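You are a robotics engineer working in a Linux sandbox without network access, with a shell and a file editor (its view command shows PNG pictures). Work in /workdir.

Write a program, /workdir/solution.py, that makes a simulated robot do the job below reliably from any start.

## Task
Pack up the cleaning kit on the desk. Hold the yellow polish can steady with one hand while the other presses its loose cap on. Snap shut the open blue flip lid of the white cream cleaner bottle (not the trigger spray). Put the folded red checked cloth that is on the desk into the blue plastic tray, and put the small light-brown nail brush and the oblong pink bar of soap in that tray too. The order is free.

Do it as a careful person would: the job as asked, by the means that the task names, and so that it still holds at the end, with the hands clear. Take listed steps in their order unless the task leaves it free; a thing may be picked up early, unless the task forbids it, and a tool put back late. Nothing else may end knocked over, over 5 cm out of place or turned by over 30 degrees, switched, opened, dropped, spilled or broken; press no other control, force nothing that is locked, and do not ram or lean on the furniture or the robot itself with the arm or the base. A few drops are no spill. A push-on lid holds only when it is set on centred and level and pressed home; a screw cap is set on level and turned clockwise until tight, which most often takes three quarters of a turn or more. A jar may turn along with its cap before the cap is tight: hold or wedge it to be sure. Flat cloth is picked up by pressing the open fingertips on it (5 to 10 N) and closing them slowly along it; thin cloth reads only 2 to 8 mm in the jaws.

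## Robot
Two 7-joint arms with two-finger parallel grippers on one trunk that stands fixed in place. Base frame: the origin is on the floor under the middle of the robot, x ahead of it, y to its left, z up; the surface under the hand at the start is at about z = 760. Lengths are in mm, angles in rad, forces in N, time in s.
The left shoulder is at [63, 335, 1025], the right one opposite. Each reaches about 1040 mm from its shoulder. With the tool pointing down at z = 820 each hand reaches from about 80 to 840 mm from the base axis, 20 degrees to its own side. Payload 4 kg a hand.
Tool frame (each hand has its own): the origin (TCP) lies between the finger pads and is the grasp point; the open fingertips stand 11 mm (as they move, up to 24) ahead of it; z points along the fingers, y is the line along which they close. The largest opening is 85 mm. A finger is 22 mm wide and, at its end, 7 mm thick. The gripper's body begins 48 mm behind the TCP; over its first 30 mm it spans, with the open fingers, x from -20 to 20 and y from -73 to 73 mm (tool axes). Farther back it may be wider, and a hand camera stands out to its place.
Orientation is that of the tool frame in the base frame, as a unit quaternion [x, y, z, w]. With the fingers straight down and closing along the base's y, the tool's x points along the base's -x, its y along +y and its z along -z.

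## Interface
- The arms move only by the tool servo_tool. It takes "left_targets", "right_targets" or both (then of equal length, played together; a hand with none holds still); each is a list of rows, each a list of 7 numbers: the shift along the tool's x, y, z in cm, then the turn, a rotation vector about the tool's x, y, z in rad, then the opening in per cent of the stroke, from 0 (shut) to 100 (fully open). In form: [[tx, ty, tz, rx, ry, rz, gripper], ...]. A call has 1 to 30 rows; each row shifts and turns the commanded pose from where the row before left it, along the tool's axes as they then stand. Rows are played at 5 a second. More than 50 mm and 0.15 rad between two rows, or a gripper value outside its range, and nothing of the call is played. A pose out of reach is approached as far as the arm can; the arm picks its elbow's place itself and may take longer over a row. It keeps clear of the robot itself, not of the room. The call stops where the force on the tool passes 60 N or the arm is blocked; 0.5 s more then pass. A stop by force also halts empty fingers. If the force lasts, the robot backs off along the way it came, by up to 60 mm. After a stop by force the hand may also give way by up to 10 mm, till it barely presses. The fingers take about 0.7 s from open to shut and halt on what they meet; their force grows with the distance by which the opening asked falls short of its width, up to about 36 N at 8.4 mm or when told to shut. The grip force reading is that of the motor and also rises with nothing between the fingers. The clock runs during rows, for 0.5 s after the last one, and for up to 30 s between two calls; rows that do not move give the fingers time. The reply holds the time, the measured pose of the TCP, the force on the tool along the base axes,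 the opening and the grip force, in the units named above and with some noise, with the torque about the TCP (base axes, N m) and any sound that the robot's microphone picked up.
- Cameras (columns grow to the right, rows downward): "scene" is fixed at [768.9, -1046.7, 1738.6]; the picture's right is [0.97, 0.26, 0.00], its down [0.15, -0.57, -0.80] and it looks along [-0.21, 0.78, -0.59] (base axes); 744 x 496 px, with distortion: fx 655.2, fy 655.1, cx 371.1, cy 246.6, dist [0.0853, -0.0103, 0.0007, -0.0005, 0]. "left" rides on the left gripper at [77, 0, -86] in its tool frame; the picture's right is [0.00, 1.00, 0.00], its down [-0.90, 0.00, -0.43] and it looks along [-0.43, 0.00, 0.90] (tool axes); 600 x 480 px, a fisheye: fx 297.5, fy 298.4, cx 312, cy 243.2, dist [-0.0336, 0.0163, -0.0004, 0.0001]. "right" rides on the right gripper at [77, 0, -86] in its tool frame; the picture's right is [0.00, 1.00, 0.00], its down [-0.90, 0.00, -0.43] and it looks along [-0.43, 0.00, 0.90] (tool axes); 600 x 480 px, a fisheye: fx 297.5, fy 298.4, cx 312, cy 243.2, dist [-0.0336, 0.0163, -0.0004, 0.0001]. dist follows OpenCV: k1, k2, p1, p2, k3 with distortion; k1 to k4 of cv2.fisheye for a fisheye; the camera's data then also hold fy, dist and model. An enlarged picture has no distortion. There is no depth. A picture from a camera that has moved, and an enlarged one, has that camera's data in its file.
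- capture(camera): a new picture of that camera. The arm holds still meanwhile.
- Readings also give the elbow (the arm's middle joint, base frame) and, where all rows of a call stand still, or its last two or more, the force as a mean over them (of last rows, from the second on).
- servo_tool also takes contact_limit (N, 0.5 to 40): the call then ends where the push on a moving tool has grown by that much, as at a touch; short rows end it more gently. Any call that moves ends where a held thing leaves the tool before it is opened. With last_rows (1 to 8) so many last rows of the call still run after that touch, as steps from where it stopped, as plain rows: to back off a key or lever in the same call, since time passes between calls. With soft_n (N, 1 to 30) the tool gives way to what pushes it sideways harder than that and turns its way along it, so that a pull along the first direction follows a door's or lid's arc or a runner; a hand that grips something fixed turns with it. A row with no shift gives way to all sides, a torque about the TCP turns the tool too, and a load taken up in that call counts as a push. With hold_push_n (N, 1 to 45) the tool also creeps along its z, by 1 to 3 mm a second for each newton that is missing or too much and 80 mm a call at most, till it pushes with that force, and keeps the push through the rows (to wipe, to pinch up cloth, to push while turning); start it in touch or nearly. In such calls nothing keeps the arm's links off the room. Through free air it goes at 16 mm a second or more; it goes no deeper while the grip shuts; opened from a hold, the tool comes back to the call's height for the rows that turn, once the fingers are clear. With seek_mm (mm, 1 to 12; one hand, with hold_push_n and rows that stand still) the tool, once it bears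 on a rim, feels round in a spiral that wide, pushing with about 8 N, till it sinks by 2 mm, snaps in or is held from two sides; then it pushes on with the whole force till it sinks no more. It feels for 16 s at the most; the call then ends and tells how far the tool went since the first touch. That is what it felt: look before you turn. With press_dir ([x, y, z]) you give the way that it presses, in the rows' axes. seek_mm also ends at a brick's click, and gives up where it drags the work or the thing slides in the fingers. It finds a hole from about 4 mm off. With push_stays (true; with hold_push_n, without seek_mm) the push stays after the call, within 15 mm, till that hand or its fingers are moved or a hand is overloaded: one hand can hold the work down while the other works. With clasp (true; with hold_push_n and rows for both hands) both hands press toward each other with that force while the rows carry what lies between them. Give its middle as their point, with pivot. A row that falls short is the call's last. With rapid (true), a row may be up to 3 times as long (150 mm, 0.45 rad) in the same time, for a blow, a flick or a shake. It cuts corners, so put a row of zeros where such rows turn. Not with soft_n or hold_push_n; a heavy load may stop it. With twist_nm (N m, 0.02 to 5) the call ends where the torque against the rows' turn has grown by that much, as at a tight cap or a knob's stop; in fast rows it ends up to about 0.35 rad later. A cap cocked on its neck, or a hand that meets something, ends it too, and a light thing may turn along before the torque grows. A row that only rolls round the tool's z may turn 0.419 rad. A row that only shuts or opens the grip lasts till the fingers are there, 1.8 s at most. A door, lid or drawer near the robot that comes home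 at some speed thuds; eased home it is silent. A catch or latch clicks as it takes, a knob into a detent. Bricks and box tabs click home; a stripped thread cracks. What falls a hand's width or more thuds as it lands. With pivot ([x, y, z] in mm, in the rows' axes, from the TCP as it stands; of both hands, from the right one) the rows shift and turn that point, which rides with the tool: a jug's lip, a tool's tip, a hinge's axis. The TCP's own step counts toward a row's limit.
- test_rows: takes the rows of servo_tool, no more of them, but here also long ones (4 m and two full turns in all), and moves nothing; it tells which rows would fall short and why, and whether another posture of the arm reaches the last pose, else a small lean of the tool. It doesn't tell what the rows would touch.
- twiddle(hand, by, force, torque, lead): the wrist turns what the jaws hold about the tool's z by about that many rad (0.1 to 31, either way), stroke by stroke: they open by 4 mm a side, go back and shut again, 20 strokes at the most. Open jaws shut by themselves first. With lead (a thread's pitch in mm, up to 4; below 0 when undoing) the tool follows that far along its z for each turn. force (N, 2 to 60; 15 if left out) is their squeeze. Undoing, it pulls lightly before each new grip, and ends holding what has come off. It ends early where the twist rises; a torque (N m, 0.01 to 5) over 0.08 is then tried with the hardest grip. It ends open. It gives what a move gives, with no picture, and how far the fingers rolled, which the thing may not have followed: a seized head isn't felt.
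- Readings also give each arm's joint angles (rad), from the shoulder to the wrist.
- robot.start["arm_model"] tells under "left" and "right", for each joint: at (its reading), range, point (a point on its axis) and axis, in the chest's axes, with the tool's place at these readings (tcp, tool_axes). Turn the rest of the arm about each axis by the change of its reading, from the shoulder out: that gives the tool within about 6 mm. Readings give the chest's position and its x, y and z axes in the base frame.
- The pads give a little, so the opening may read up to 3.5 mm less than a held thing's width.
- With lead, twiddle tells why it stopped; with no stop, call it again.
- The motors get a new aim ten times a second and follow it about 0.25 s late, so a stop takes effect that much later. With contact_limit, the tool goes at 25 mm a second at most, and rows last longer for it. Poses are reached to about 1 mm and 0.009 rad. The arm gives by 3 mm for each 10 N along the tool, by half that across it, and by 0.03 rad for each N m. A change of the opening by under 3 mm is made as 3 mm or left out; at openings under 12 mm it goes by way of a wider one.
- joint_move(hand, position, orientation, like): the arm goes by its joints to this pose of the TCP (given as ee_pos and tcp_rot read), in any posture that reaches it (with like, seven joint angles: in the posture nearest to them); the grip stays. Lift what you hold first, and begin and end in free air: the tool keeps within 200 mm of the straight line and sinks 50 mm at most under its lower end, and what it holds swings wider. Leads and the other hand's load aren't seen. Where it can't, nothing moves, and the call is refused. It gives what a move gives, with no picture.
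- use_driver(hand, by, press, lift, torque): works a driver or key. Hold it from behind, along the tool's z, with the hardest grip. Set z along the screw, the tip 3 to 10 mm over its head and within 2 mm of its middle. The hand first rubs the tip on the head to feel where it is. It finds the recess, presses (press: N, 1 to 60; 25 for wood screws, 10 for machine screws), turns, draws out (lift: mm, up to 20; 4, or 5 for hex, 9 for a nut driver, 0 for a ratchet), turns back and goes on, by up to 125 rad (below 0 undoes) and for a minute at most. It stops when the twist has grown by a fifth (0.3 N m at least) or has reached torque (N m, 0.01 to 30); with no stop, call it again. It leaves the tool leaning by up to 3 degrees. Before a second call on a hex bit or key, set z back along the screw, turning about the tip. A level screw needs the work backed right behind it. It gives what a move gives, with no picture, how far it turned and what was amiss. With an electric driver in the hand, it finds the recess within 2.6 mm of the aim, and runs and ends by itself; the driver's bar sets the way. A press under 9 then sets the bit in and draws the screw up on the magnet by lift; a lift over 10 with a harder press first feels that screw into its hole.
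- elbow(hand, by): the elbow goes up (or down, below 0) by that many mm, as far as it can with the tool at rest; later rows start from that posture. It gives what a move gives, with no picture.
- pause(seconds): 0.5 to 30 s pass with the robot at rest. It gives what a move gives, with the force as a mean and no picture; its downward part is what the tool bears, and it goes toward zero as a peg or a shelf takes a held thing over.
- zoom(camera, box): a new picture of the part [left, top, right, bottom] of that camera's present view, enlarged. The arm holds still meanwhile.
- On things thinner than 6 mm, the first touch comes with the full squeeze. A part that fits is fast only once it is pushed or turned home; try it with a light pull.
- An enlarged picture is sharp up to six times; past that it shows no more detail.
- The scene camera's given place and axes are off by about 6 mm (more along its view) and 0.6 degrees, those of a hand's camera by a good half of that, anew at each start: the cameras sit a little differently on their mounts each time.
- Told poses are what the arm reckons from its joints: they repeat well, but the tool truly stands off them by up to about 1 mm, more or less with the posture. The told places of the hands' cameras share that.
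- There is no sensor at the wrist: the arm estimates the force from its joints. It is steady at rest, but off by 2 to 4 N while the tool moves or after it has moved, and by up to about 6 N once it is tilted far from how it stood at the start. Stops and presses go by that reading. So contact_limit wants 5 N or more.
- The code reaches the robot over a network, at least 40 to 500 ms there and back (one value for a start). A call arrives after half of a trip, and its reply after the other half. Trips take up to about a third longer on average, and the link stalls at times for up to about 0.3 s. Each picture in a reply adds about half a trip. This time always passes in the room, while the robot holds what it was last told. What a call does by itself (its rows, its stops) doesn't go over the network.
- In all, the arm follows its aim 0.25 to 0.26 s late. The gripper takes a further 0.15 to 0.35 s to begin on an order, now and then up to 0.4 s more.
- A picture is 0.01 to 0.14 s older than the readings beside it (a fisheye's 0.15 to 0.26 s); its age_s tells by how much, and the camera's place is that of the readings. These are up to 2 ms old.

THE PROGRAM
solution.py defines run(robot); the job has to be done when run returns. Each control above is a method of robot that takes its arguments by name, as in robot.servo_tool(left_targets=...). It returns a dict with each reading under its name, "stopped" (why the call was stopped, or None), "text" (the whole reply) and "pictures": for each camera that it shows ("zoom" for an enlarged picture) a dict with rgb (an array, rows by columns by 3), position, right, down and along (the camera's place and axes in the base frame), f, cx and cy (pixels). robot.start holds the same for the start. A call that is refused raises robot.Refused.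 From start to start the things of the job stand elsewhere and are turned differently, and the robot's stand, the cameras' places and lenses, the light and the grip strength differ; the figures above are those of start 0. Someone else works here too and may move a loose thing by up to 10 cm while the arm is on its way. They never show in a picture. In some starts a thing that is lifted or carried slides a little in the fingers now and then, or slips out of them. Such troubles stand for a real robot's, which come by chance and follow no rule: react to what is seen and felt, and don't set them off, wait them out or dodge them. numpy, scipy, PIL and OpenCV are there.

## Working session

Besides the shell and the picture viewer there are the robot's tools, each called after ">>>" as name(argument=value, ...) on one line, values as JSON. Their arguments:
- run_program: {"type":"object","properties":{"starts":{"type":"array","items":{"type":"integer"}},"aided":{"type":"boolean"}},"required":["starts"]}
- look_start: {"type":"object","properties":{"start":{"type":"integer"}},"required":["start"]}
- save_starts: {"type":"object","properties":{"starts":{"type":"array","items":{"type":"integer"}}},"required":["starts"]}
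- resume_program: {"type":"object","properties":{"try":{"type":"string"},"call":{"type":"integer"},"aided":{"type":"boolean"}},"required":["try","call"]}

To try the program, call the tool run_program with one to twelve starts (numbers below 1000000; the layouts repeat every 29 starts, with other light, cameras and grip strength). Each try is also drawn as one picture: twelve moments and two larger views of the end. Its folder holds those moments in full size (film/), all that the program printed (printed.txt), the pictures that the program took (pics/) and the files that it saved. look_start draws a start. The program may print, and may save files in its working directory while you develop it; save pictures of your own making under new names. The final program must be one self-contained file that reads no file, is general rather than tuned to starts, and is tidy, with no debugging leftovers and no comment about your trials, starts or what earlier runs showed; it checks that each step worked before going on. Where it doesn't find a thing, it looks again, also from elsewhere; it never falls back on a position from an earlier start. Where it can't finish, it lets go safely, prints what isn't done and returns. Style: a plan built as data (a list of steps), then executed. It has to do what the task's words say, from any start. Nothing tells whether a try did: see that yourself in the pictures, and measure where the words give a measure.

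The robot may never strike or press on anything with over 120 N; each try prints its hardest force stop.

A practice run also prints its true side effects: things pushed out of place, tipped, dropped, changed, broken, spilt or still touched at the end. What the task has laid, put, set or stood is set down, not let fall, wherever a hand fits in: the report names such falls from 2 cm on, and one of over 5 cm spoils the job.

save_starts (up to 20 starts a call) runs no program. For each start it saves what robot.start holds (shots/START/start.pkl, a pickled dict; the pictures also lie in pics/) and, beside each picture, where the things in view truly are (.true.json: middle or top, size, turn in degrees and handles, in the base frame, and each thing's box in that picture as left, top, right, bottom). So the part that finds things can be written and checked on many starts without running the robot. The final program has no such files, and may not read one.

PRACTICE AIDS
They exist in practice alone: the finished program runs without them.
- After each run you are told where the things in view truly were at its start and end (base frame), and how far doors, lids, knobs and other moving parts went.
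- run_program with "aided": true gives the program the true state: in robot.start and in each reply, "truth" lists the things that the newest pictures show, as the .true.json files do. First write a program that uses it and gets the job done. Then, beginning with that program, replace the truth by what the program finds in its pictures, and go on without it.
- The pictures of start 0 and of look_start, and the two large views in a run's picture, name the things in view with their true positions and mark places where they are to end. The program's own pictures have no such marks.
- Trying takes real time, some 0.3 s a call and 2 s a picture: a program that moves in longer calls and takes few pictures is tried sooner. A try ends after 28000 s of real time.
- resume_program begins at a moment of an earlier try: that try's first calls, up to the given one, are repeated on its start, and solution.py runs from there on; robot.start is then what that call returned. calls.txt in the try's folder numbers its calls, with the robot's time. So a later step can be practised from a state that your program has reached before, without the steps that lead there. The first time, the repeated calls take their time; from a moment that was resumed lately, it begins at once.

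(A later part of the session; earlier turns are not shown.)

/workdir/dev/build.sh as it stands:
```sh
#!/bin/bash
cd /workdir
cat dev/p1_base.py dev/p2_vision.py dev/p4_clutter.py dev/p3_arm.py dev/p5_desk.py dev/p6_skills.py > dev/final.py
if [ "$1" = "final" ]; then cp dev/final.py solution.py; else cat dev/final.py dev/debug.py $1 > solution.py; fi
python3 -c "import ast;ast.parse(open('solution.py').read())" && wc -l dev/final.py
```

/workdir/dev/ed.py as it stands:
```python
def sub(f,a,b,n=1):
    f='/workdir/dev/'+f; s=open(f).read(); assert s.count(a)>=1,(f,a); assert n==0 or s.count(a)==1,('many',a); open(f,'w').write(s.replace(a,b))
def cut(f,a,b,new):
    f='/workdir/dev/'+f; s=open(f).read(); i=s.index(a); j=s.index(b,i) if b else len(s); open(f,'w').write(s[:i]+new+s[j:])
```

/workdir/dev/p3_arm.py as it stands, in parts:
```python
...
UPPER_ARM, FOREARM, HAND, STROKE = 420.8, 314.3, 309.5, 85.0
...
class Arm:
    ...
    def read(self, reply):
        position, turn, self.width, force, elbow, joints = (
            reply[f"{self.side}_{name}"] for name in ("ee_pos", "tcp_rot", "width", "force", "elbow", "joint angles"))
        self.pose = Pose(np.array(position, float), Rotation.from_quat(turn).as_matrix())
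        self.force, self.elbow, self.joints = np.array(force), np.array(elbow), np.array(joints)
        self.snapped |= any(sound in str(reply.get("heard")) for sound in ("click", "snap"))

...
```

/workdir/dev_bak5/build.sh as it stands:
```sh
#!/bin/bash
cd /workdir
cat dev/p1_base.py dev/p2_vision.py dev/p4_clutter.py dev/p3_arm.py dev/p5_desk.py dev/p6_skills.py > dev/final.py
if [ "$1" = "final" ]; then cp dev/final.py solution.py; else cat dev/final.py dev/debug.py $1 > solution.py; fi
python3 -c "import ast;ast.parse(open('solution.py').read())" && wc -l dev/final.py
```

```bash
cd /workdir && sed -n 1,330p dev/p6_skills.py
```

```text
# --------------------------------------------------------------------------- taking and setting down

HELD_WIDTHS = {"soap": (25, 63), "brush": (29, 41), "cap": (49, 60), "can": (52, 61), "cloth": (1.5, 40)}
PRESSES = (12, 20, 28, 36, 45, 54)
OPENINGS = {"soap": STROKE, "brush": 72}


def approach(grasps, farthest=90):
    return [grasps, grasps.backed(farthest / 2), grasps.backed(farthest)]


def picking(grasps):
    return approach(grasps) + [grasps.raised(45)]


def holds(arm, kind):
    low, high = HELD_WIDTHS[kind]
    return low < arm.width < high


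def check_hold(arm, kind):
    if not holds(arm, kind):
        raise Trouble(f"the {kind} is not in the {arm.side} hand, whose jaws read {arm.width:.0f} mm")


def lift(desk, arm, thing, height):
    """Raise the thing that the jaws have shut on, and check that it comes along."""
    check_hold(arm, thing.kind)
    arm.held, arm.load, arm.source = thing.kind, filling(thing, arm.pose), arm.pose
    del desk.things[thing.kind]
    desk.unsure.add(thing.kind)
    desk.handled.add(thing.kind)
    arm.move(arm.pose.raised(height), step=15)
    check_hold(arm, thing.kind)


def lower_to_touch(arm, height):
    """Sink until something bears the load, expected with the TCP at this height.  A touch that
    comes early counts only if it comes again."""
    for _ in range(4):
        top = arm.pose.p[2]
        touched = arm.sink(max(top - height, 0) + 10, 6, step=3)
        if not touched or arm.pose.p[2] < height + 3 or top - arm.pose.p[2] < 3:
            return touched
    return True


def release(arm, opening):
    arm.grip(opening)
    arm.held = arm.load = None


def press_home(arm, forces):
    """Press down harder and harder until something is heard to snap; tells whether it was."""
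    down = -UP @ arm.pose.R
    for force in forces:
        if arm.snapped:
            break
        if force <= MOST_PUSH:
            arm.play([arm.row()] * 6, hold_push_n=force, press_dir=down.tolist())
        else:
            step = down * force * GIVE / 8
            arm.play([arm.row(step)] * 8 + [arm.row()] * 3 + [arm.row(-step)] * 8)
    return arm.snapped


def tip_on(point, R, lead=0.0):
    """Poses that put the lowest edge of the shut fingertips on a point; lead picks a place along that edge."""
    edge = stacked(-11 * np.tanh(30 * R[..., 2, 0]), lead, fingertip(0))
    return Pose(point - (R @ edge[..., None])[..., 0], R)


def hand_off(arm):
    arm.move(arm.pose.raised(65), step=15)
    arm.grip(STROKE)


# --------------------------------------------------------------------------- holding the can

CAN_GRIP = 118.0                        # the height over its foot at which it is held


def can_plan(desk, price, limit=np.inf):
    """The best option (cost, arm, grasp, shift) under a limit for holding the can and carrying it to
    where price(arm, pose, can) is low."""
    can = desk.things["can"]
    options = []
    for side, arm in desk.arms.items():
        headings = bearing(side, can.foot) + rad(np.arange(-72, 73, 12))
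        holds = turned_about(can.foot + CAN_GRIP * UP, facing(headings, rad(85)))
        costs = desk.rate(side, approach(holds, 120), STROKE, ("can",), wrist=LEVEL)
        for i in np.flatnonzero(np.isfinite(costs)):
            options.append((costs[i], arm, holds[i], np.zeros(3)))
            options += [(costs[i] + 3 + far / 50, arm, holds[i], spin(2, rad(way)) @ [far, 0, 0])
                        for far in (45, 90, 140, 200) for way in range(0, 360, 30)]
    best = (np.inf,)
    for cost, arm, hold, shift in sorted(options, key=cost_of):
        if cost < limit and can_way_is_clear(desk, arm, hold, shift):
            stretch = max(posture(arm.side, hold.shifted(shift))[2] - 680, 0) / 8
            total = cost + stretch + price(arm, hold.shifted(shift), replace(can, foot=can.foot + shift))
            if total < limit:
                best, limit = (total, arm, hold, shift), total
    return best


def can_way_is_clear(desk, arm, hold, shift, least=12):
    """Whether the can may be carried by this shift, and the hand then be drawn back from it."""
    if not shift.any():
        return True
    way = hold.toward(hold.shifted(shift), 9)
    gaps = desk.clearance(arm_balls(arm.side, way.raised(6), STROKE, filling(desk.things["can"], hold)), ("can",))
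    return (np.isfinite(strain(arm.side, way[1:], LEVEL)).all() and gaps.min() > min(least, gaps[0] - 1)
            and desk.clutter.edge_distance(way.p)[-1] > 50 and retreat(desk, arm, way[-1], least) >= 60)


def retreat(desk, arm, hold, least=4):
    """How far the open hand can back away from the can."""
    way = hold.toward(hold.backed(120), 9)
    clear = desk.clearance(arm_balls(arm.side, way, STROKE), ("can", "cap")) > least
    return 15 * np.cumprod(clear[1:]).sum()


def take_can(desk, arm, hold):
    desk.park(desk.other(arm))
    desk.close_in(arm, "can", hold, (120, 60))
    arm.grip(0)
    check_hold(arm, "can")
    arm.held = "can"
    desk.things["can"] = Thing("can", np.array([*arm.pose.p[:2], DESK]))


def carry_can(desk, arm, shift):
    """Carry the can just clear of the desk and stand it down again, still held."""
    if not shift.any():
        return
    start = arm.pose
    if desk.can_home is None:
        desk.can_home = desk.things["can"].foot
    arm.move(start.raised(7), start.raised(7).shifted(shift), step=10)
    desk.things["can"] = Thing("can", np.array([*arm.pose.p[:2], DESK]))
    lower_to_touch(arm, start.p[2])
    check_hold(arm, "can")


def leave_can(desk, arm):
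    release(arm, STROKE)
    arm.move(arm.pose.backed(retreat(desk, arm, arm.pose)), step=15)


# --------------------------------------------------------------------------- making room for a grasp

def with_room(desk, planner):
    """The cheapest of a planner's options (cost, arm, pose, ...), after standing the can aside if it is in the way."""
    def best():
        return min(planner(), key=cost_of, default=(np.inf,))

    choice = best()
    if choice[0] < 3 or "can" not in desk.things:
        return choice
    can = desk.things.pop("can")
    freer = best()
    desk.things["can"] = can
    if choice[0] <= freer[0] + 3:
        return choice
    balls = np.vstack([arm_balls(freer[1].side, pose, STROKE) for pose in approach(freer[2])])

    def in_the_way(arm, pose, can):
        return 0 if (distance(can, balls[:, :3]) - balls[:, 3]).min() > 30 else np.inf

    plan = can_plan(desk, in_the_way)
    if not np.isfinite(plan[0]):
        return choice
    _, holder, hold, shift = plan
    take_can(desk, holder, hold)
    carry_can(desk, holder, shift)
    leave_can(desk, holder)
    return best()


def touch_top(desk, thing, shift=0.0):
    """Let shut fingertips down on a thing's top, with room to shift them; returns the arm, and whether they met it."""
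    pitch, heading, aside = grid(rad([0, 15, 30, 45]), rad(np.arange(0, 360, 15)), [0, -9, 9])
    tops = tip_on(thing.placed(stacked(0, aside, thing.size[2])), facing(heading, pitch))

    def options():
        for side, arm in desk.arms.items():
            cost = desk.rate(side, [tops.raised(60), tops, tops.shifted(shift)], 0, (thing.kind,), least=2)
            cost += desk.rate(side, [tops.raised(60)], STROKE) + pitch + np.abs(aside) / 6
            yield cost.min(), arm, tops[np.argmin(cost)]

    arm, top = cheapest([with_room(desk, options)], f"the {thing.kind} is out of reach")
    desk.park(desk.other(arm))
    desk.travel(arm, top.raised(60))
    arm.grip(0)
    return arm, lower_to_touch(arm, top.p[2])


def drag_clear(desk, kind):
    """Slide a thing that no grasp reaches out to where it has more room, by its top or, if that is open, by its rim."""
    thing = desk.things[kind]
    far, way = grid([30, 55, 80, 110], rad(np.arange(0, 360, 15)))
    shifts = far[:, None] * spin(2, way)[..., 0]
    balls = filling(thing, Pose(-8 * UP, np.eye(3)))
    gaps = desk.clearance(balls + np.linspace(0, stacked(*shifts.T, 0), 8)[:, :, None], (kind,))
    rolls = (np.abs(np.cos(way - thing.yaw)) > 0.55) & (kind == "cap" and thing.tipped > 0)
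    inland = desk.clutter.edge_distance(thing.foot + shifts) > 70
    clear = (gaps.min(axis=0) > min(gaps[0, 0] - 1, 5)) & inland & ~rolls
    cost = np.maximum(70 - gaps[-1], 0) / 5 + far / 50 + np.maximum(thing.foot[0] + shifts[:, 0] - 760, 0) / 15
    shift, = cheapest(zip(cost[clear], shifts[clear]), f"no grasp reaches the {kind}")
    arm, touched = touch_top(desk, thing, shift)
    pressing = {"hold_push_n": 7, "press_dir": (-UP @ arm.pose.R).tolist()}
    arm.follow([arm.pose.shifted(shift)], 6, **(pressing if touched else {"contact_limit": 10}))
    hand_off(arm)
    desk.things[kind] = replace(thing, foot=thing.foot + shift)
    raise Moved(f"the {kind} had to be drawn out first")


def within_reach(desk, kind, planner):
    """A planner's best choice of grasp on a thing; where there is none, the thing is drawn out for another try."""
    cost, *choice = with_room(desk, planner)
    if not np.isfinite(cost):
        desk.handled.add(kind)
        drag_clear(desk, kind)
    return choice


# --------------------------------------------------------------------------- the flip lid

def lid_stroke(bottle, R, angles):
    """Poses whose fingertips lie on the back of the lid when it stands open by these angles.  They
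    work outward from its middle to its front as it comes down."""
    lead = -7 * np.sign(R[..., 1] @ bottle.axes[:, 0])
    levers = np.interp(angles, rad([0, 45]), [36, 29])
    return [tip_on(bottle.placed(HINGE + spin(1, angle) @ [-lever, 0, LID_TOP + 3]), R, lead)
            for angle, lever in zip(angles, levers)]


def shut_lid(desk):
    """Swing the lid over with the shut fingertips and press it until it clicks."""
    arm = desk.nearer_arm("bottle")
    desk.park(desk.other(arm))
    bottle = desk.inspect(arm, "bottle")
    angles = np.linspace(min(max(bottle.lid + rad(32), rad(112)), rad(170)), 0, 12)
    R = facing(*grid(bottle.yaw + rad([90, -90]), rad([0, 15, 30])))
    stroke = lid_stroke(bottle, R, angles)
    cost = desk.rate(arm.side, [stroke[0].raised(55), stroke[0], stroke[-1]], 0, ("bottle",), desk.other(arm).balls())
    R, = cheapest(zip(cost + 2 * R[:, 2, 0], R), "the flip lid is out of reach")
    stroke = lid_stroke(bottle, R, angles)
    desk.travel(arm, stroke[0].raised(55))
    desk.confirm(arm, "bottle", 10)
    arm.grip(0)
    arm.creep(stroke[0])
    arm.snapped = False
    arm.follow(stroke[1:], 3, contact_limit=15)
    clicked = arm.pose.gap(stroke[-1])[0] < 8 and press_home(arm, PRESSES)
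    hand_off(arm)
    if desk.inspect(arm, "bottle").lid < rad(40) and clicked:
        desk.fastened.add("bottle")


# --------------------------------------------------------------------------- filling the tray

FLOOR = 3.0                             # the tray's floor stands this far over the desk
OVER_RIM = 70.0                         # a height over that floor which clears the rim
GATHERED = (170, 135, 42)               # size of the cloth once it has been pinched up and set down


def in_tray(desk, kind):
    if kind in desk.unsure or "tray" not in desk.things:
        return False
    thing = desk.things[kind]
    return plan_distance(desk.things["tray"].local(thing.foot), TRAY_FLOOR, 12) < (-45 if kind == "cloth" else -5)


def berth(desk, side, thing, grasp, opening, near=None):
    """The best place in the tray for a thing that is taken by this grasp, if need be near an earlier
    choice: its cost, the tool's pose and the thing as it will lie."""
    tray = desk.things["tray"]
    heading, pitch = grasp.attitude()
    x, y, yaw = grid(np.arange(-102, 103, 12.0), np.arange(-80, 81, 10.0), tray.yaw + rad(np.arange(0, 360, 15)))
    feet = tray.placed(stacked(x, y, FLOOR))
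    edges = Pose(feet, spin(2, yaw)).carry(ring(*thing.size[:2], thing.corner, 10)[::2])
    room = -plan_distance(tray.local(edges), TRAY_FLOOR, 12).max(axis=1)
    x, y, yaw, feet, edges, room = (each[room > 0] for each in (x, y, yaw, feet, edges, room))
    poses = Pose(feet + spin(2, yaw - heading) @ (grasp.p - thing.foot), facing(yaw, pitch))
    stages = [poses, poses.raised(OVER_RIM + SAGS[thing.kind])]
    cost = desk.rate(side, stages, opening, (thing.kind, "cloth"), least=4)
    cost += np.maximum(8 - room, 0) / 8 - np.abs(x) / 40 + np.abs(y) / (30 if thing.kind == "cloth" else -60)
    for kind in ("cloth", "soap", "brush"):
        if kind != thing.kind and kind in desk.things:
            gap = distance(desk.things[kind], np.concatenate([edges, feet[:, None]], axis=1)).min(axis=1)
            cost += np.maximum(12 - gap, 0) / 3 + np.where((gap < 3) & ("cloth" not in (kind, thing.kind)), np.inf, 0)
    far, angle = (near or grasp).gap(poses)
    best = np.argmin(cost + (far / 100 + angle) * (1 if near else 0.1))
    return cost[best], poses[best], replace(thing, foot=feet[best], yaw=thing.yaw + yaw[best] - heading)


def carry_to_tray(desk, arm, thing, grasp, opening, height):
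    """Bring the held thing to this height over its place in the tray; returns the pose to set it down at."""
    pose = None
    for _ in range(4):
        tray = desk.things["tray"]
        pose, laid = cheapest([berth(desk, arm.side, thing, grasp, opening, pose)], f"no room for the {thing.kind}")
        desk.travel(arm, pose.raised(height))
        check_hold(arm, thing.kind)
        seen = desk.sight("tray", [desk.look(each) for each in desk.arms.values()])
        if np.linalg.norm(seen.foot - tray.foot) < 8 and abs(wrapped(seen.yaw - tray.yaw, math.pi)) < 0.06:
            return pose, laid
    raise Trouble("the tray does not stay put")


def leave_in_tray(desk, arm, laid, opening):
    """Let go, rise and see where the thing lies."""
    release(arm, opening)
    arm.move(arm.pose.raised(75), step=15)
    desk.things[laid.kind] = laid
    arm.grip(STROKE)
    desk.inspect(arm, laid.kind)


def cloth_pinch(desk):
    """The best arm and pinch: in the cloth's middle, or as near it as leaves the fingers room."""
    cloth = desk.things["cloth"]
    x, y, turn = grid(*[np.arange(-75, 76, 15)] * 2, rad(np.arange(0, 360, 15)))
    spots = stacked(x, y, 45)
    on = plan_distance(spots, np.divide(cloth.size[:2], 2), 40) < -22
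    grasps = Pose(cloth.placed(spots[on]), facing(cloth.yaw + turn[on], 0))
    price = (np.hypot(x, y) / 15 + 2 * np.abs(np.sin(2 * turn)))[on]
```

```bash
cd /workdir && sed -n 331,800p dev/p6_skills.py
```

```text
    options = []
    for side, arm in desk.arms.items():
        cost = price + desk.rate(side, approach(grasps, 120) + [grasps.raised(-30)], STROKE, ("cloth",), least=15)
        options += zip(cost + np.linalg.norm(cloth.foot - shoulder(side)) / 200, itertools.repeat(arm), grasps)
    return cheapest(options, "the cloth is out of reach")


def pinch(arm):
    """Shut the fingers slowly while their tips bear on the cloth; where they lose it, press again and go on."""
    for _ in range(6):
        arm.asked = min(arm.width, STROKE)
        arm.play([arm.row()] * 3, hold_push_n=8)
        rows = []
        for arm.asked in np.linspace(arm.asked, 0, int(arm.asked / 4) + 2)[1:]:
            rows.append(arm.row())
        if not arm.play(rows + rows[-1:] * 3, hold_push_n=8):
            return


def stow_cloth(desk):
    """Pinch the cloth up and let it down into one end of the tray."""
    arm, grasp = cloth_pinch(desk)
    hang = 170 + np.linalg.norm((grasp.p - desk.things["cloth"].foot)[:2])
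    desk.park(desk.other(arm))
    desk.travel(arm, grasp.backed(130))
    for back in (50, 0):
        if "cloth" not in desk.handled:  # one look can't place a rumpled cloth
            desk.confirm(arm, "cloth", 40)
        arm.creep(grasp.backed(back))
    if not lower_to_touch(arm, DESK + 16):
        raise Trouble("the fingertips did not meet the cloth")
    pinch(arm)
    grasp = Pose(np.array([*arm.pose.p[:2], DESK + 34]), arm.pose.R)
    cloth = Thing("cloth", np.array([*arm.pose.p[:2], DESK]), grasp.attitude()[0], extent=GATHERED)
    lift(desk, arm, cloth, hang)
    pose, laid = carry_to_tray(desk, arm, cloth, grasp, 50, hang + 15)
    arm.follow([pose], 15, contact_limit=8)
    check_hold(arm, "cloth")
    leave_in_tray(desk, arm, laid, 50)


def bar_grasps(desk, thing):
    """The best option (cost, arm, grasp) across an oblong thing, if there is any.  The jaws may stand
    askew to it: it turns to them as they shut."""
    width, height = thing.size[1], thing.size[2] - (15 if thing.kind == "soap" else 11)
    flip, skew, pitch, bank, slide = grid([0, 180], range(-27, 28, 9), [0, 12, 24, 34, 44, 54],
                                          [-8, 0, 8], [-14, 0, 14])
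    R = facing(thing.yaw + rad(flip + skew), rad(pitch), rad(bank))
    tips = np.array([(x, y, fingertip(width)) for x in (-10, 10) for y in (-width / 2 - 6, width / 2 + 6)])
    short = 2 - height - (R[:, 2] @ tips.T).min(axis=1)
    grasps = Pose(thing.placed(stacked(slide, 0, height)), R).backed((short / -R[:, 2, 2])[:, None])
    price = (skew / 18) ** 2 + np.abs(bank) / 5 + np.abs(slide) / 7 + (pitch / (55 if thing.kind == "soap" else 28)) ** 2
    options = []
    for side, arm in desk.arms.items():
        cost = price + desk.rate(side, picking(grasps), OPENINGS[thing.kind], (thing.kind,))
        for tilt in np.unique(pitch):
            best = np.argmin(np.where(pitch == tilt, cost, np.inf))
            if pitch[best] == tilt:
                options.append((cost[best], arm, grasps[best]))
    for option in sorted(options, key=cost_of):
        if np.isfinite(option[0]) and np.isfinite(berth(desk, option[1].side, thing, option[2], width + 14)[0]):
            return [option]
    return []


def stow_bar(desk, kind):
    """Take the soap or the brush and set it down on the tray's floor."""
    arm, grasp = within_reach(desk, kind, partial(bar_grasps, desk, desk.things[kind]))
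    desk.park(desk.other(arm))
    arm.grip(OPENINGS[kind])
    grasp = desk.close_in(arm, kind, grasp, (90, 40))
    arm.grip(0)
    thing = desk.things[kind]
    thing = replace(thing, yaw=thing.yaw + wrapped(grasp.attitude()[0] - thing.yaw, math.pi))
    lift(desk, arm, thing, 45)
    opening = arm.width + 14
    pose, laid = carry_to_tray(desk, arm, thing, grasp, opening, OVER_RIM + SAGS[kind])
    arm.follow([pose.raised(20)], 5, contact_limit=10)
    lower_to_touch(arm, pose.p[2])
    leave_in_tray(desk, arm, laid, opening)


# --------------------------------------------------------------------------- the cap

CAP_GRIP = 34.0                         # the height over its rim at which it is held for capping
CAP_TURN = 30.0                         # and the height at which it is held for moving, however it lies
CAP_SQUEEZE = 47.0                      # an opening that holds the thin cap without crushing it
AWKWARD = 12                            # a cost of capping over which the cap is first stood elsewhere
# Pairs of pitches, in degrees, at which the cap may be taken and set down.
QUARTER_TURNS = [(-45, 30), (-30, 45), (-15, 58)]
NO_TURNS = [(pitch, pitch) for pitch in (-15, 0, 15, 30, 45)]


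def cap_is_upright(desk):
    """Feel for the closed end on top of the cap."""
    cap = desk.things["cap"]
    if cap.tipped:
        return False
    arm, touched = touch_top(desk, cap)
    hand_off(arm)
    return touched


def free_spots(desk):
    """Places for the middle of the cap that have room round them."""
    spots = level(DESK + CAP_TURN, (420, 860), (-400, 420), 40).reshape(-1, 3)
    room = desk.clearance(stacked(*spots.T, 0)[:, None], ("cap",))
    return spots[(room > 75) & (desk.clutter.edge_distance(spots) > 90)]


def best_spot(desk, side, spots, pitches):
    """The best option (cost, spot, heading) for reaching one of these spots at all these pitches."""
    index, heading = grid(np.arange(len(spots)), rad(np.arange(0, 360, 20)))
    stages = [stage for pitch in pitches for stage in approach(Pose(spots[index], facing(heading, pitch)))]
    far = np.linalg.norm(spots[index] - desk.things["cap"].foot, axis=1)
    cost = desk.rate(side, stages, STROKE, ("cap",)) + far / 200
    return min(zip(cost, spots[index], heading), key=cost_of, default=(np.inf, None, None))


def cap_moves(desk, spots, turns, closed=None):
    """Options (cost, arm, grasp, last pose) for taking the cap at one pitch and setting it down on a spot
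    at another.  The end toward the camera rises as the pitch grows."""
    cap = desk.things["cap"]
    headings = rad(np.arange(0, 360, 9))
    skew = np.abs(wrapped(headings - cap.yaw - math.pi / 2, math.pi)) * cap.tipped
    for (side, arm), pitches in itertools.product(desk.arms.items(), rad(turns)):
        spot_cost, spot, heading = best_spot(desk, side, spots, pitches)
        for first, second in (pitches, pitches[::-1]) if np.isfinite(spot_cost) else ():
            grasps = turned_about(cap.foot + CAP_TURN * UP, facing(headings, first))
            cost = spot_cost + (skew / 0.3) ** 2 + desk.rate(side, picking(grasps), STROKE, ("cap",))
            wrong_way = closed is not None and np.cos(headings - closed) * (second - first) < 0
            cost[(skew > 0.5) | wrong_way] = np.inf
            yield cost.min(), arm, grasps[np.argmin(cost)], Pose(spot, facing(heading, second))


def take_cap(desk, arm, grasp):
    desk.close_in(arm, "cap", grasp, (90, 45))
    arm.grip(CAP_SQUEEZE)
    lift(desk, arm, desk.things["cap"], 45)


def move_cap(desk, spots, turns, closed=None):
    """Set the cap down on one of these spots.  Takes and returns the heading of a lying cap's closed
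    end, where that is known."""
    stood = not desk.things["cap"].tipped
    arm, grasp, goal = within_reach(desk, "cap", partial(cap_moves, desk, spots, turns, closed))
    desk.park(desk.other(arm))
    take_cap(desk, arm, grasp)
    desk.travel(arm, goal.raised(45))
    lower_to_touch(arm, goal.p[2] + 3)
    check_hold(arm, "cap")
    release(arm, STROKE)
    arm.move(arm.pose.backed(90), step=15)
    heading, pitch = goal.attitude()
    laid = stood and abs(pitch - grasp.attitude()[1]) > rad(45)
    desk.things["cap"] = Thing("cap", goal.p - CAP_TURN * UP, heading + math.pi / 2, tipped=int(laid))
    lies = desk.inspect(arm, "cap").tipped and laid
    return heading + math.pi * (pitch < grasp.attitude()[1]) if lies else None


def right_cap(desk):
    """Stand a cap that may have fallen over on its rim again."""
    closed = None
    for _ in range(5):
        if cap_is_upright(desk):
            return
        closed = move_cap(desk, free_spots(desk), QUARTER_TURNS, closed)
    raise Trouble("the cap can't be stood on its rim")


def capping(desk, side, can, holder_balls):
    """The cost of the best way to cap the held can, the grasp on the cap and the pose that seats it."""
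    heading, pitch = np.meshgrid(rad(np.arange(0, 360, 15)), rad([0, 12, 22, 31, 39, 46]))
    R = facing(heading.ravel(), pitch.ravel())
    picks = turned_about(desk.things["cap"].foot + CAP_GRIP * UP, R)
    seats = picks.shifted(can.foot + CAP_SEAT * UP - desk.things["cap"].foot)
    seat_cost = desk.rate(side, [seats, seats.raised(55)], STROKE, ("cap", "can"), holder_balls).reshape(pitch.shape)
    if not np.isfinite(seat_cost).any():
        return np.inf, None, None
    can_balls = np.column_stack([can.foot + np.array(FILLINGS["can"])[:, :3], np.array(FILLINGS["can"])[:, 3] - 6])
    pick_cost = desk.rate(side, picking(picks), STROKE, ("cap", "can"),
                          np.vstack([holder_balls, can_balls])).reshape(pitch.shape)
    total = pick_cost.min(axis=1) + seat_cost.min(axis=1) + (pitch[:, 0] / rad(40)) ** 2
    row = np.argmin(total)
    pick, seat = (row * pitch.shape[1] + np.argmin(cost[row]) for cost in (pick_cost, seat_cost))
    return total[row], picks[pick], seats[seat]


def capping_plan(desk, limit=np.inf):
    """The best option (cost, arm, grasp, shift) for holding the can while the other hand caps it."""
    def price(arm, pose, can):
        return cost_of(capping(desk, desk.other(arm).side, can, arm_balls(arm.side, pose, SIZES["can"][0])))

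    return can_plan(desk, price, limit)


def handier_spots(desk, limit):
    """The spots from which capping would cost least, if that is less than this."""
    cap, spots, costs = desk.things["cap"], free_spots(desk), []
    for spot in spots:
        desk.things["cap"] = Thing("cap", spot - CAP_TURN * UP)
        costs.append(cost_of(capping_plan(desk, limit)))
        limit = min(limit, costs[-1] + 1)
    desk.things["cap"] = cap
    return spots[np.less(costs, limit)]


def centre_cap(desk, holder, capper):
    """Steer the cap over the can by the holding hand's camera; returns how far it has to sink."""
    hang = -CAP_GRIP * UP
    for _ in range(5):
        check_hold(capper, "cap")
        view = desk.look(holder)
        seat = yellow_edge(view, desk.things["can"].foot + BAND[1] * UP, begins=False) + (CAP_SEAT - BAND[1]) * UP
        hang = yellow_edge(view, capper.pose.p + hang, begins=True) - capper.pose.p
        way = seat - capper.pose.p - hang
        if np.linalg.norm(way[:2]) < 1.6:
            return -way[2]
        capper.move(capper.pose.shifted(way * [1, 1, 0]), step=5)
    raise Trouble("the cap can't be centred over the can")


def set_cap_on(desk, holder, capper, seat):
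    """Let the held cap down over the can's dome until it sits on its seat."""
    desk.travel(capper, seat.raised(55))
    for _ in range(3):
        capper.move(Pose(np.array([*capper.pose.p[:2], seat.p[2] + 37]), seat.R), step=8)
        seated = capper.pose.p[2] - centre_cap(desk, holder, capper)
        capper.snapped = False
        if lower_to_touch(capper, seated) and capper.pose.p[2] < seated + 6:
            return check_hold(capper, "cap")
    capper.move(capper.pose.raised(40), step=8)
    raise Trouble("the cap does not sit down on the can")


def press_cap(desk, capper):
    """Press the cap by its sides and, if that is not enough, on its top.  If it won't snap on, take it off again."""
    seated, load = capper.pose, capper.load
    if press_home(capper, PRESSES[:2]):
        desk.fastened.add("can")
    release(capper, STROKE)
    capper.move(seated.raised(55), step=12)
    if "can" not in desk.fastened:
        capper.grip(0)
        top = tip_on(desk.things["can"].foot + (CAP_SEAT + SIZES["cap"][2]) * UP, seated.R)
        capper.move(top.raised(15), step=10)
        if lower_to_touch(capper, top.p[2]) and press_home(capper, PRESSES[1:]):
            desk.fastened.add("can")
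        capper.move(top.raised(40), step=12)
        capper.grip(STROKE)
    if "can" not in desk.fastened:
        capper.creep(seated)
        capper.grip(CAP_SQUEEZE)
        capper.held, capper.load = "cap", load
        capper.move(seated.raised(55), step=8)
        raise Trouble("the cap did not snap on")


def cap_can(desk):
    """Hold the can with one hand; with the other set the cap on and press it home."""
    if "cap" in desk.handled:
        right_cap(desk)
    plan = capping_plan(desk)
    spots = handier_spots(desk, cost_of(plan) - 3) if cost_of(plan) > AWKWARD else ()
    if len(spots):
        move_cap(desk, spots, NO_TURNS)
        right_cap(desk)
        plan = capping_plan(desk)
    holder, hold, shift = cheapest([plan], "the can can't be held where it is needed")
    capper = desk.other(holder)
    take_can(desk, holder, hold)
    carry_can(desk, holder, shift)
    can = desk.things["can"]
    grasp, seat = cheapest([capping(desk, capper.side, can, holder.balls())], "the cap can't be brought to the can")
    take_cap(desk, capper, grasp)
    set_cap_on(desk, holder, capper, seat)
    press_cap(desk, capper)
    desk.park(capper)
    if desk.can_home is not None:
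        shifts = np.linspace(desk.can_home - can.foot, 0, 8)
        carry_can(desk, holder, next(each for each in shifts if can_way_is_clear(desk, holder, holder.pose, each, 4)))
    desk.things["cap"] = Thing("cap", desk.things["can"].foot + CAP_SEAT * UP)
    leave_can(desk, holder)


# --------------------------------------------------------------------------- the job

def get_ready(desk):
    """Turn both hands' cameras toward the desk and take stock of it."""
    for side, pose in LOOKOUTS[:2]:
        desk.arms[side].swing(pose)
    desk.survey(KINDS)


def put_back(desk, arm):
    """Bring the held thing over the place it was taken from."""
    desk.travel(arm, arm.source.raised(170 if arm.held == "cloth" else 45))


def let_go(desk, arm):
    """After trouble: set down whatever is held, and open the jaws clear of it."""
    if arm.held == "can":
        leave_can(desk, arm)
    if arm.held and holds(arm, arm.held):
        attempt(desk, put_back, arm)
    if arm.held and holds(arm, arm.held):
        lower_to_touch(arm, arm.source.p[2])
        release(arm, arm.width + 20)
        arm.move(arm.pose.raised(70), step=15)
    release(arm, STROKE)


@dataclass
class Step:
    what: str
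    needs: tuple                        # the things whose places it has to know
    do: callable
    done: callable


def stowing(kind, name, do):
    return Step(f"put the {name} in the tray", (kind, "tray"), do, partial(in_tray, kind=kind))


PLAN = [
    Step("look over the desk", (), get_ready, lambda desk: desk.clutter is not None),
    Step("snap the flip lid shut", ("bottle",), shut_lid, lambda desk: "bottle" in desk.fastened),
    stowing("cloth", "cloth", stow_cloth),
    stowing("soap", "soap", partial(stow_bar, kind="soap")),
    stowing("brush", "nail brush", partial(stow_bar, kind="brush")),
    Step("press the cap on the can", ("can", "cap"), cap_can, lambda desk: "can" in desk.fastened),
]
ROUNDS, TRIES = 2, 4


def attempt(desk, action, subject):
    """Returns the trouble that the action ran into, if any."""
    try:
        return action(desk, subject)
    except (Trouble, desk.robot.Refused) as trouble:
        print(trouble)
        return trouble


def carry_out(desk, step):
    desk.locate(step.needs)
    if not step.done(desk):
        step.do(desk)


def run(robot):
    desk = Desk(robot)
    for step in PLAN * ROUNDS:
        for _ in range(TRIES):
            trouble = None if step.done(desk) else attempt(desk, carry_out, step)
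            if trouble:
                desk.unsure.update(() if isinstance(trouble, Moved) else step.needs)
                for arm in sorted(desk.arms.values(), key=lambda each: each.held == "can"):
                    attempt(desk, let_go, arm)
    for arm in desk.arms.values():
        attempt(desk, Desk.park, arm)
    undone = [step.what for step in PLAN if not step.done(desk)]
    print("Not done: " + "; ".join(undone) if undone else "All done.")
```

```bash
cd /workdir && python3 - <<'E'
exec(open('/workdir/dev/ed.py').read())
sub('p6_skills.py','''    price = (skew / 18) ** 2 + np.abs(bank) / 5 + np.abs(slide) / 7 + (pitch / (55 if thing.kind == "soap" else 28)) ** 2
''','''    price = (skew / 18) ** 2 + np.abs(bank) / 5 + np.abs(slide) / 7 + (pitch / EASY_PITCH[thing.kind]) ** 2
''')
sub('p6_skills.py','''OPENINGS = {"soap": STROKE, "brush": 72}
''','''OPENINGS = {"soap": STROKE, "brush": 72}
EASY_PITCH = {"soap": 55, "brush": 28}  # in degrees; held more aslant, it tends to swing in the fingers
''')
E
dev/build.sh; cat dev/p3_arm.py; cat dev/debug.py; grep -n "arm.load\|\.load =" dev/p[356]_*.py
```

```text
1768 dev/final.py


# --------------------------------------------------------------------------- the arms

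SIDES = {"left": 1, "right": -1}
UPPER_ARM, FOREARM, HAND, STROKE = 420.8, 314.3, 309.5, 85.0
MOST_PUSH, GIVE = 45, 0.29              # the most that the arm holds by itself; the mm it gives for each N
DOWN, LEVEL = 1, -1                     # the ways the wrist bends: to work from above, or from the side


def shoulder(side):
    return np.array([61.0, SIDES[side] * 332.0, 1025.0])


def bearing(side, point):
    """The heading from the shoulder to a point."""
    way = point - shoulder(side)
    return np.arctan2(way[..., 1], way[..., 0])


def fingertip(opening):
    """How far the fingertips stand ahead of the TCP."""
    return 24 - 13 * (opening / STROKE) ** 2.6


def hand_balls(opening):
    """Balls (x, y, z, radius) that fill the gripper, its camera and the wrist, in the tool's axes."""
    tip, half = fingertip(opening), opening / 2
    finger = [(x, half + 4, tip - z, 5) for x in (-6, 6) for z in (5, 17, 30)]
    finger += [(0, half + 10, tip - 41, 14), (0, 21 + 0.8 * half, tip - 60, 18), (0, 46 + 0.12 * opening, -80, 19),
               (0, 22, -69, 22), (0, 30, -98, 26)]
    paired = np.array(finger + [(57, 24, -154, 29)], float)
    single = [(82, 0, -98, 21), (52, 0, -104, 19), (-33, 0, -102, 27), (0, 0, -125, 42)]
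    single += [(0, 0, -z, 50) for z in np.linspace(165, HAND, 5)]
    return np.vstack([paired, paired * [1, -1, 1, 1], single])


def posture(side, pose):
    """For tool poses: the elbow's place and the joint angles when the elbow stands up, and the wrist's
    distance from the shoulder."""
    way = pose.backed(HAND).p - shoulder(side)
    far = np.linalg.norm(way, axis=-1)
    span = np.clip(far, 200, UPPER_ARM + FOREARM - 0.01)
    heading = np.arctan2(way[..., 1], way[..., 0])
    rise = np.arccos((UPPER_ARM ** 2 + span ** 2 - FOREARM ** 2) / (2 * UPPER_ARM * span))
    lean = np.arccos(way[..., 2] / far) - rise
    bend = np.arccos((span ** 2 - UPPER_ARM ** 2 - FOREARM ** 2) / (2 * UPPER_ARM * FOREARM))
    elbow = shoulder(side) + UPPER_ARM * (spin(2, heading) @ spin(1, lean))[..., 2]
    m = np.swapaxes(spin(2, heading) @ spin(1, lean + bend), -1, -2) @ pose.R @ spin(2, math.pi)
    way = np.where(m[..., 0, 2] < 0, -1, 1)
    twist, flex = np.arctan2(way * m[..., 1, 2], way * m[..., 0, 2]), way * np.arccos(np.clip(m[..., 2, 2], -1, 1))
    roll = np.arctan2(way * m[..., 2, 1], -way * m[..., 2, 0])
    sign = SIDES[side]
    return elbow, stacked(-sign * heading, lean, 0, bend, sign * twist, flex, sign * roll), far


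def in_reach(joints, far, margin):
    return (far > 262 + 3 * margin) & (far < 731 - margin) & (np.abs(joints[..., 5:]) < [1.98, 2.85]).all(axis=-1)


def strain(side, pose, wrist):
    """How awkward poses are with the wrist bent this way; endless where they are out of reach."""
    _, joints, far = posture(side, pose)
    twist, flex, roll = np.moveaxis(joints[..., 4:], -1, 0)
    cost = (np.maximum(far - 690, 0) / 30 + (twist / 1.5) ** 2 + (roll / 2.2) ** 2
            + 5 * np.maximum(0.4 - wrist * flex, 0) + 4 * np.maximum(0.25 - joints[..., 1], 0))
    return np.where(in_reach(joints, far, 7) & (wrist * flex > 0.18) & (np.abs(twist) < 1.4), cost, np.inf)


def balls_round(centres, radii):
    return stacked(*np.moveaxis(centres, -1, 0), radii)


def arm_balls(side, pose, opening, load=None, elbow=None):
    """Balls that fill the whole arm and its load at these poses, in the base frame."""
    balls = hand_balls(opening) if load is None else np.vstack([hand_balls(opening), load])
    elbow = (posture(side, pose)[0] if elbow is None else elbow)[..., None, :]
    wrist = pose.backed(HAND).p[..., None, :]
    shares = np.linspace(0, 0.84, 6)[:, None]
    links = [elbow + shares * (end - elbow) for end in (wrist, shoulder(side))]
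    return balls_round(np.concatenate([pose.carry(balls[:, :3]), *links], axis=-2),
                       np.concatenate([balls[:, 3], np.full(2 * len(shares), 58.0)]))


class Arm:
    """One arm: its latest readings and its plain moves."""

    def __init__(self, robot, side):
        self.robot, self.side = robot, side
        self.asked = STROKE             # the opening it was last told
        self.held = None                # the kind of thing in its jaws
        self.load = None                # balls round that thing while it is carried, in the tool's axes
        self.source = None              # the pose at which that thing was taken
        self.tint = None                # of the desk in its camera
        self.mount = None               # how far that camera sits off its told place
        self.snapped = False            # whether something was heard to snap home
        self.read(robot.start)

    def read(self, reply):
        position, turn, self.width, force, elbow, joints = (
            reply[f"{self.side}_{name}"] for name in ("ee_pos", "tcp_rot", "width", "force", "elbow", "joint angles"))
        self.pose = Pose(np.array(position, float), Rotation.from_quat(turn).as_matrix())
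        self.force, self.elbow, self.joints = np.array(force), np.array(elbow), np.array(joints)
        self.snapped |= any(sound in str(reply.get("heard")) for sound in ("click", "snap"))

    def balls(self):
        return arm_balls(self.side, self.pose, min(self.width, STROKE), self.load, self.elbow)

    def play(self, rows, **options):
        """Play rows; returns why they were stopped, if they were."""
        for first in range(0, len(rows), 30):
            reply = self.robot.servo_tool(**{self.side + "_targets": rows[first:first + 30]}, **options)
            self.read(reply)
            if reply["stopped"]:
                return reply["stopped"]
        return None

    def row(self, shift=(0, 0, 0), turn=(0, 0, 0)):
        return [*(float(mm) / 10 for mm in shift), *map(float, turn), float(np.clip(100 * self.asked / STROKE, 0, 100))]

    def follow(self, poses, step, **options):
        """Go straight from pose to pose, by this many mm a row; returns why it was stopped, if it was."""
        rows, last = [], self.pose
        for pose in poses:
            far, angle = last.gap(pose)
            if far < 0.1 and angle < 0.001:
                continue
            count = math.ceil(max(far / step, angle / min(0.12, step / 150)))
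            way, turn = last.toward(pose, count + 1), last.turn_to(pose) / count
            rows += [self.row((way.p[i + 1] - way.p[i]) @ way.R[i], turn) for i in range(count)]
            last = pose
        return self.play(rows, **options)

    def move(self, *poses, step=35, **options):
        """Go through free air."""
        stopped = self.follow(poses, step, **options)
        if not stopped and self.pose.gap(poses[-1])[0] > 4:
            stopped = self.follow(poses[-1:], 10, **options)
        if stopped:
            raise Trouble(f"the {self.side} hand was stopped: {stopped}")
        far, angle = self.pose.gap(poses[-1])
        if far > 8 or angle > 0.08:
            raise Trouble(f"the {self.side} hand fell short by {far:.0f} mm")

    def creep(self, pose):
        """Go slowly to a pose close to things, ready to stop at a touch."""
        self.move(pose, step=5, contact_limit=14)

    def sink(self, depth, force, step=2.0):
        """Go down until the push has grown by this force; tells whether it did."""
        return bool(self.follow([self.pose.raised(-depth)], step, contact_limit=force))

    def grip(self, opening):
        if self.asked != min(opening, STROKE):
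            self.asked = min(opening, STROKE)
            self.play([self.row()] * 2)

    def swing(self, pose, tries=3):
        """Go by the joints into the elbow-up posture at a pose."""
        try:
            self.read(self.robot.joint_move(hand=self.side, position=pose.p.tolist(),
                                            orientation=Rotation.from_matrix(pose.R).as_quat().tolist(),
                                            like=posture(self.side, pose)[1].tolist()))
        except self.robot.Refused:
            if tries == 1:
                raise
            self.swing(pose, tries - 1)


# ---- DEV ONLY
import re, pickle, time, traceback
_NAMES=dict(can='furniture polish can',cap='lid',bottle='cream cleaner',cloth='checked cloth',tray='blue plastic tray',brush='nail brush',soap='bar of soap')
_T={}; _LOG=[]; _VIEWS=[]; _S={'n':0,'t':0}
def _log(*a): _LOG.append(' '.join(str(x) for x in a))
def _r(v,n=0): return str(np.round(np.asarray(v,float),n).tolist()).replace('.0,',',').replace('.0]',']').replace(' ','')
def _inhand(h,P):
    k=_S['desk'].arms[h].held if 'desk' in _S else None; t=k and _T.get(_NAMES[k])
    return f"[{k} {_r((np.array(t['centre'])-P.p)@P.R)} t{t.get('tilt')}]" if t and t['n']==_S['n'] else ''
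class _Spy:
    def __init__(s,r): s._r=r; s.start=r.start; s.Refused=r.Refused
    def __getattr__(s,name):
        f=getattr(s._r,name)
        def g(**k):
            r=f(**k); _S['n']+=1
            if name=='capture': _S['pic']=r['pictures'][k['camera']]
            held=[_NAMES[a.held] for a in _S['desk'].arms.values() if a.held] if 'desk' in _S else []
            for t in [t for t in r.get('truth') or [] if t['name'] in _NAMES.values() and t.get('centre',[0,0])[1]>-650]:
                o=_T.get(t['name']); _T[t['name']]=dict(t,n=_S['n'])
                if o and 'centre' in t and t['name'] not in held and np.linalg.norm(np.subtract(o['centre'],t['centre']))>6: _log(f"   JUMP#{o['n']}-{_S['n']}",t['name'],_r(o['centre']),_r(t['centre']),o.get('yaw'),t.get('yaw'),t.get('tilt'))
            h=k.get('hand') or k.get('camera') or ('left' if 'left_targets' in k else 'right')
            if r.get('stopped'): r['stopped']=re.sub(r'stopped in row (\d+) \(\w+ hand\): ',r'r\1 ',r['stopped']).split('; the commanded')[0]
            if h+'_ee_pos' in r:
                _S['t']=r['clock']; P=Pose(np.array(r[h+'_ee_pos']),Rotation.from_quat(r[h+'_tcp_rot']).as_matrix())
                o={a:b for a,b in k.items() if a in('contact_limit','hold_push_n')}
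                _log(f"#{_S['n']} t{r['clock']:.0f} {h[0]} {'swing' if name=='joint_move' else len(k.get(h+'_targets',[]))}",*o.values(),_r(P.p,1),_r(np.degrees(P.attitude())),'F'+_r(r[h+'_force']),f"w{r[h+'_width']}",'J'+_r(r[h+'_joint angles'][2:],1),
                     ('STOP '+r['stopped'][:110].replace('the force on the tool changed by as much as was asked','touch')) if r['stopped'] else '',('HEARD '+str(r['heard'])) if r.get('heard') else '',_inhand(h,P))
            return r
        return g
def _tr(k):
    t=_T.get(_NAMES[k]); return t and {a:b for a,b in t.items() if a in('centre','yaw','tilt','foot_top_z','n')}
_note=Desk.note
def _note2(self,kind,views,near=None):
    others=[e for e in self.things.values() if e.kind!=kind]; t=_note(self,kind,views,near); tr=_T.get(_NAMES[kind]); e=''
    if t and tr:
        e='err'+_r(t.foot[:2]-np.array(tr['centre'][:2]))+' %.0fd'%wrapped(np.degrees(t.yaw)-tr.get('yaw',0)-(90 if kind in('tray','bottle') else 0),360 if kind=='bottle' else 180)*(kind not in('can','cap','cloth'))+f" z{tr['centre'][2]:.0f} tilt{tr.get('tilt')}"
    q='' if not t else _r(t.size) if kind=='cloth' else 'q%.2f'%agreement(t,[Window(v,t,others,20) for v in views])[0]
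    _log(f"   see#{_S['n']}",kind,len(views),_r(t.foot[:2]) if t else f'NONE {_tr(kind)}',f'{np.degrees(t.yaw):.0f}' if t else '',f'lid{np.degrees(t.lid):.0f}' if t and kind=='bottle' else f'tip{t.tipped}' if t and t.tipped else '',q,e); return t
Desk.note=_note2
_lk=Desk.look
def _look(self,arm):
    first=arm.mount is None; view=_lk(self,arm); picture=_S['pic']; balls=np.vstack([e.balls() for e in self.arms.values()])
    if first: _log('   mount',arm.side,_r(arm.mount,1))
    _VIEWS.append(dict(n=_S['n'],side=arm.side,shift=arm.pose.R@arm.mount,picture={a:b for a,b in picture.items() if a!='rgb'},jpg=cv2.imencode('.png',picture['rgb'])[1],tint=view.tint,balls=balls,truth=dict(_T),things={k:(t.foot,t.yaw,t.lid,t.extent,t.tipped) for k,t in self.things.items()},poses={s:(a.pose.p,a.pose.R) for s,a in self.arms.items()}))
    return view
Desk.look=_look
_ye=yellow_edge
def yellow_edge(view,guess,begins):
    r=_ye(view,guess,begins); t=_tr('cap' if begins else 'can')
    _log('   edge','cap' if begins else 'can',_r(r,1),'err',t and _r(r-[*t['centre'][:2],t['foot_top_z'][0]+(0 if begins else 160)],1)); return r
_attempt=attempt
def attempt(desk,action,subject):
    _S['desk']=desk; _log('==',action.__name__,getattr(subject,'what',None) or subject.side,f'cpu{time.process_time():.0f}')
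    def a(d,s):
        try: action(d,s)
        except (Trouble,desk.robot.Refused) as e: _log('TROUBLE',e); print(f"#{_S['n']}",end=' '); raise
    return _attempt(desk,a,subject)
_run=run
def run(robot):
    try: _run(_Spy(robot))
    except Exception: _log(traceback.format_exc()); raise
    finally:
        open('log.txt','w').write('\n'.join(_LOG)+'\n'); pickle.dump(_VIEWS,open('views.pkl','wb'))
_play=Arm.play
def _play2(self,rows,**o):
    start,w0=self.pose,self.width; r=_play(self,rows,**o); desk=_S.get('desk')
    if desk and desk.clutter:
        P=[start]
        for row in ([] if r else rows): q=P[-1]; P.append(Pose(q.p+q.R@np.array(row[:3])*10,q.R@Rotation.from_rotvec(row[3:6]).as_matrix()))
        P.append(self.pose); P=Pose(np.array([q.p for q in P]),np.array([q.R for q in P]))
        B=arm_balls(self.side,P,min(max(w0,self.width),85)); B[-1]=arm_balls(self.side,self.pose,min(self.width,85),None,self.elbow); nf=np.r_[hand_balls(85)[:,2]<-60,np.ones(12,bool)]
        G={k:(distance(t,B[...,:3])-B[...,3]) for k,t in desk.things.items() if k!='cloth'}; G['clutter']=desk.clutter.distance(B[...,:3])-B[...,3]
        ob=desk.other(self).balls(); G['arm']=(cdist(B[...,:3].reshape(-1,3),ob[:,:3])-ob[:,3]).min(1).reshape(B.shape[:2])-B[...,3]
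        for k,g in G.items():
            if k in _S.get('needs',()) and k!='tray' or k==self.held: g=np.where(nf,g,99)
            if g.min()<9: _log(f"   NEAR#{_S['n']}",self.side[0],k,f'{g.min():.0f} ball{np.argmin(g.min(0))}')
    return r
Arm.play=_play2
_co=carry_out
def carry_out(desk,step): _S['needs']=step.needs; _co(desk,step)
dev/p3_arm.py:92:        self.load = None                # balls round that thing while it is carried, in the tool's axes
dev/p5_desk.py:167:            gaps = self.clearance(arm_balls(arm.side, poses, min(arm.width, STROKE), arm.load), other=other)
dev/p5_desk.py:168:            if arm.load is None:
dev/p5_desk.py:170:            sagged, radii = poses.raised(-SAGS[arm.held]).carry(arm.load[:, :3]), arm.load[:, 3]
dev/p5_desk.py:179:            return (arm.load is not None) * ((points[..., 2] - DESK) / 120) ** 2
dev/p5_desk.py:214:            arm.move(*self.route(arm, goal), step=35 if arm.load is None else 25)
dev/p6_skills.py:32:    arm.held, arm.load, arm.source = thing.kind, filling(thing, arm.pose), arm.pose
dev/p6_skills.py:53:    arm.held = arm.load = None
dev/p6_skills.py:585:        capper.held, capper.load = "cap", load
```

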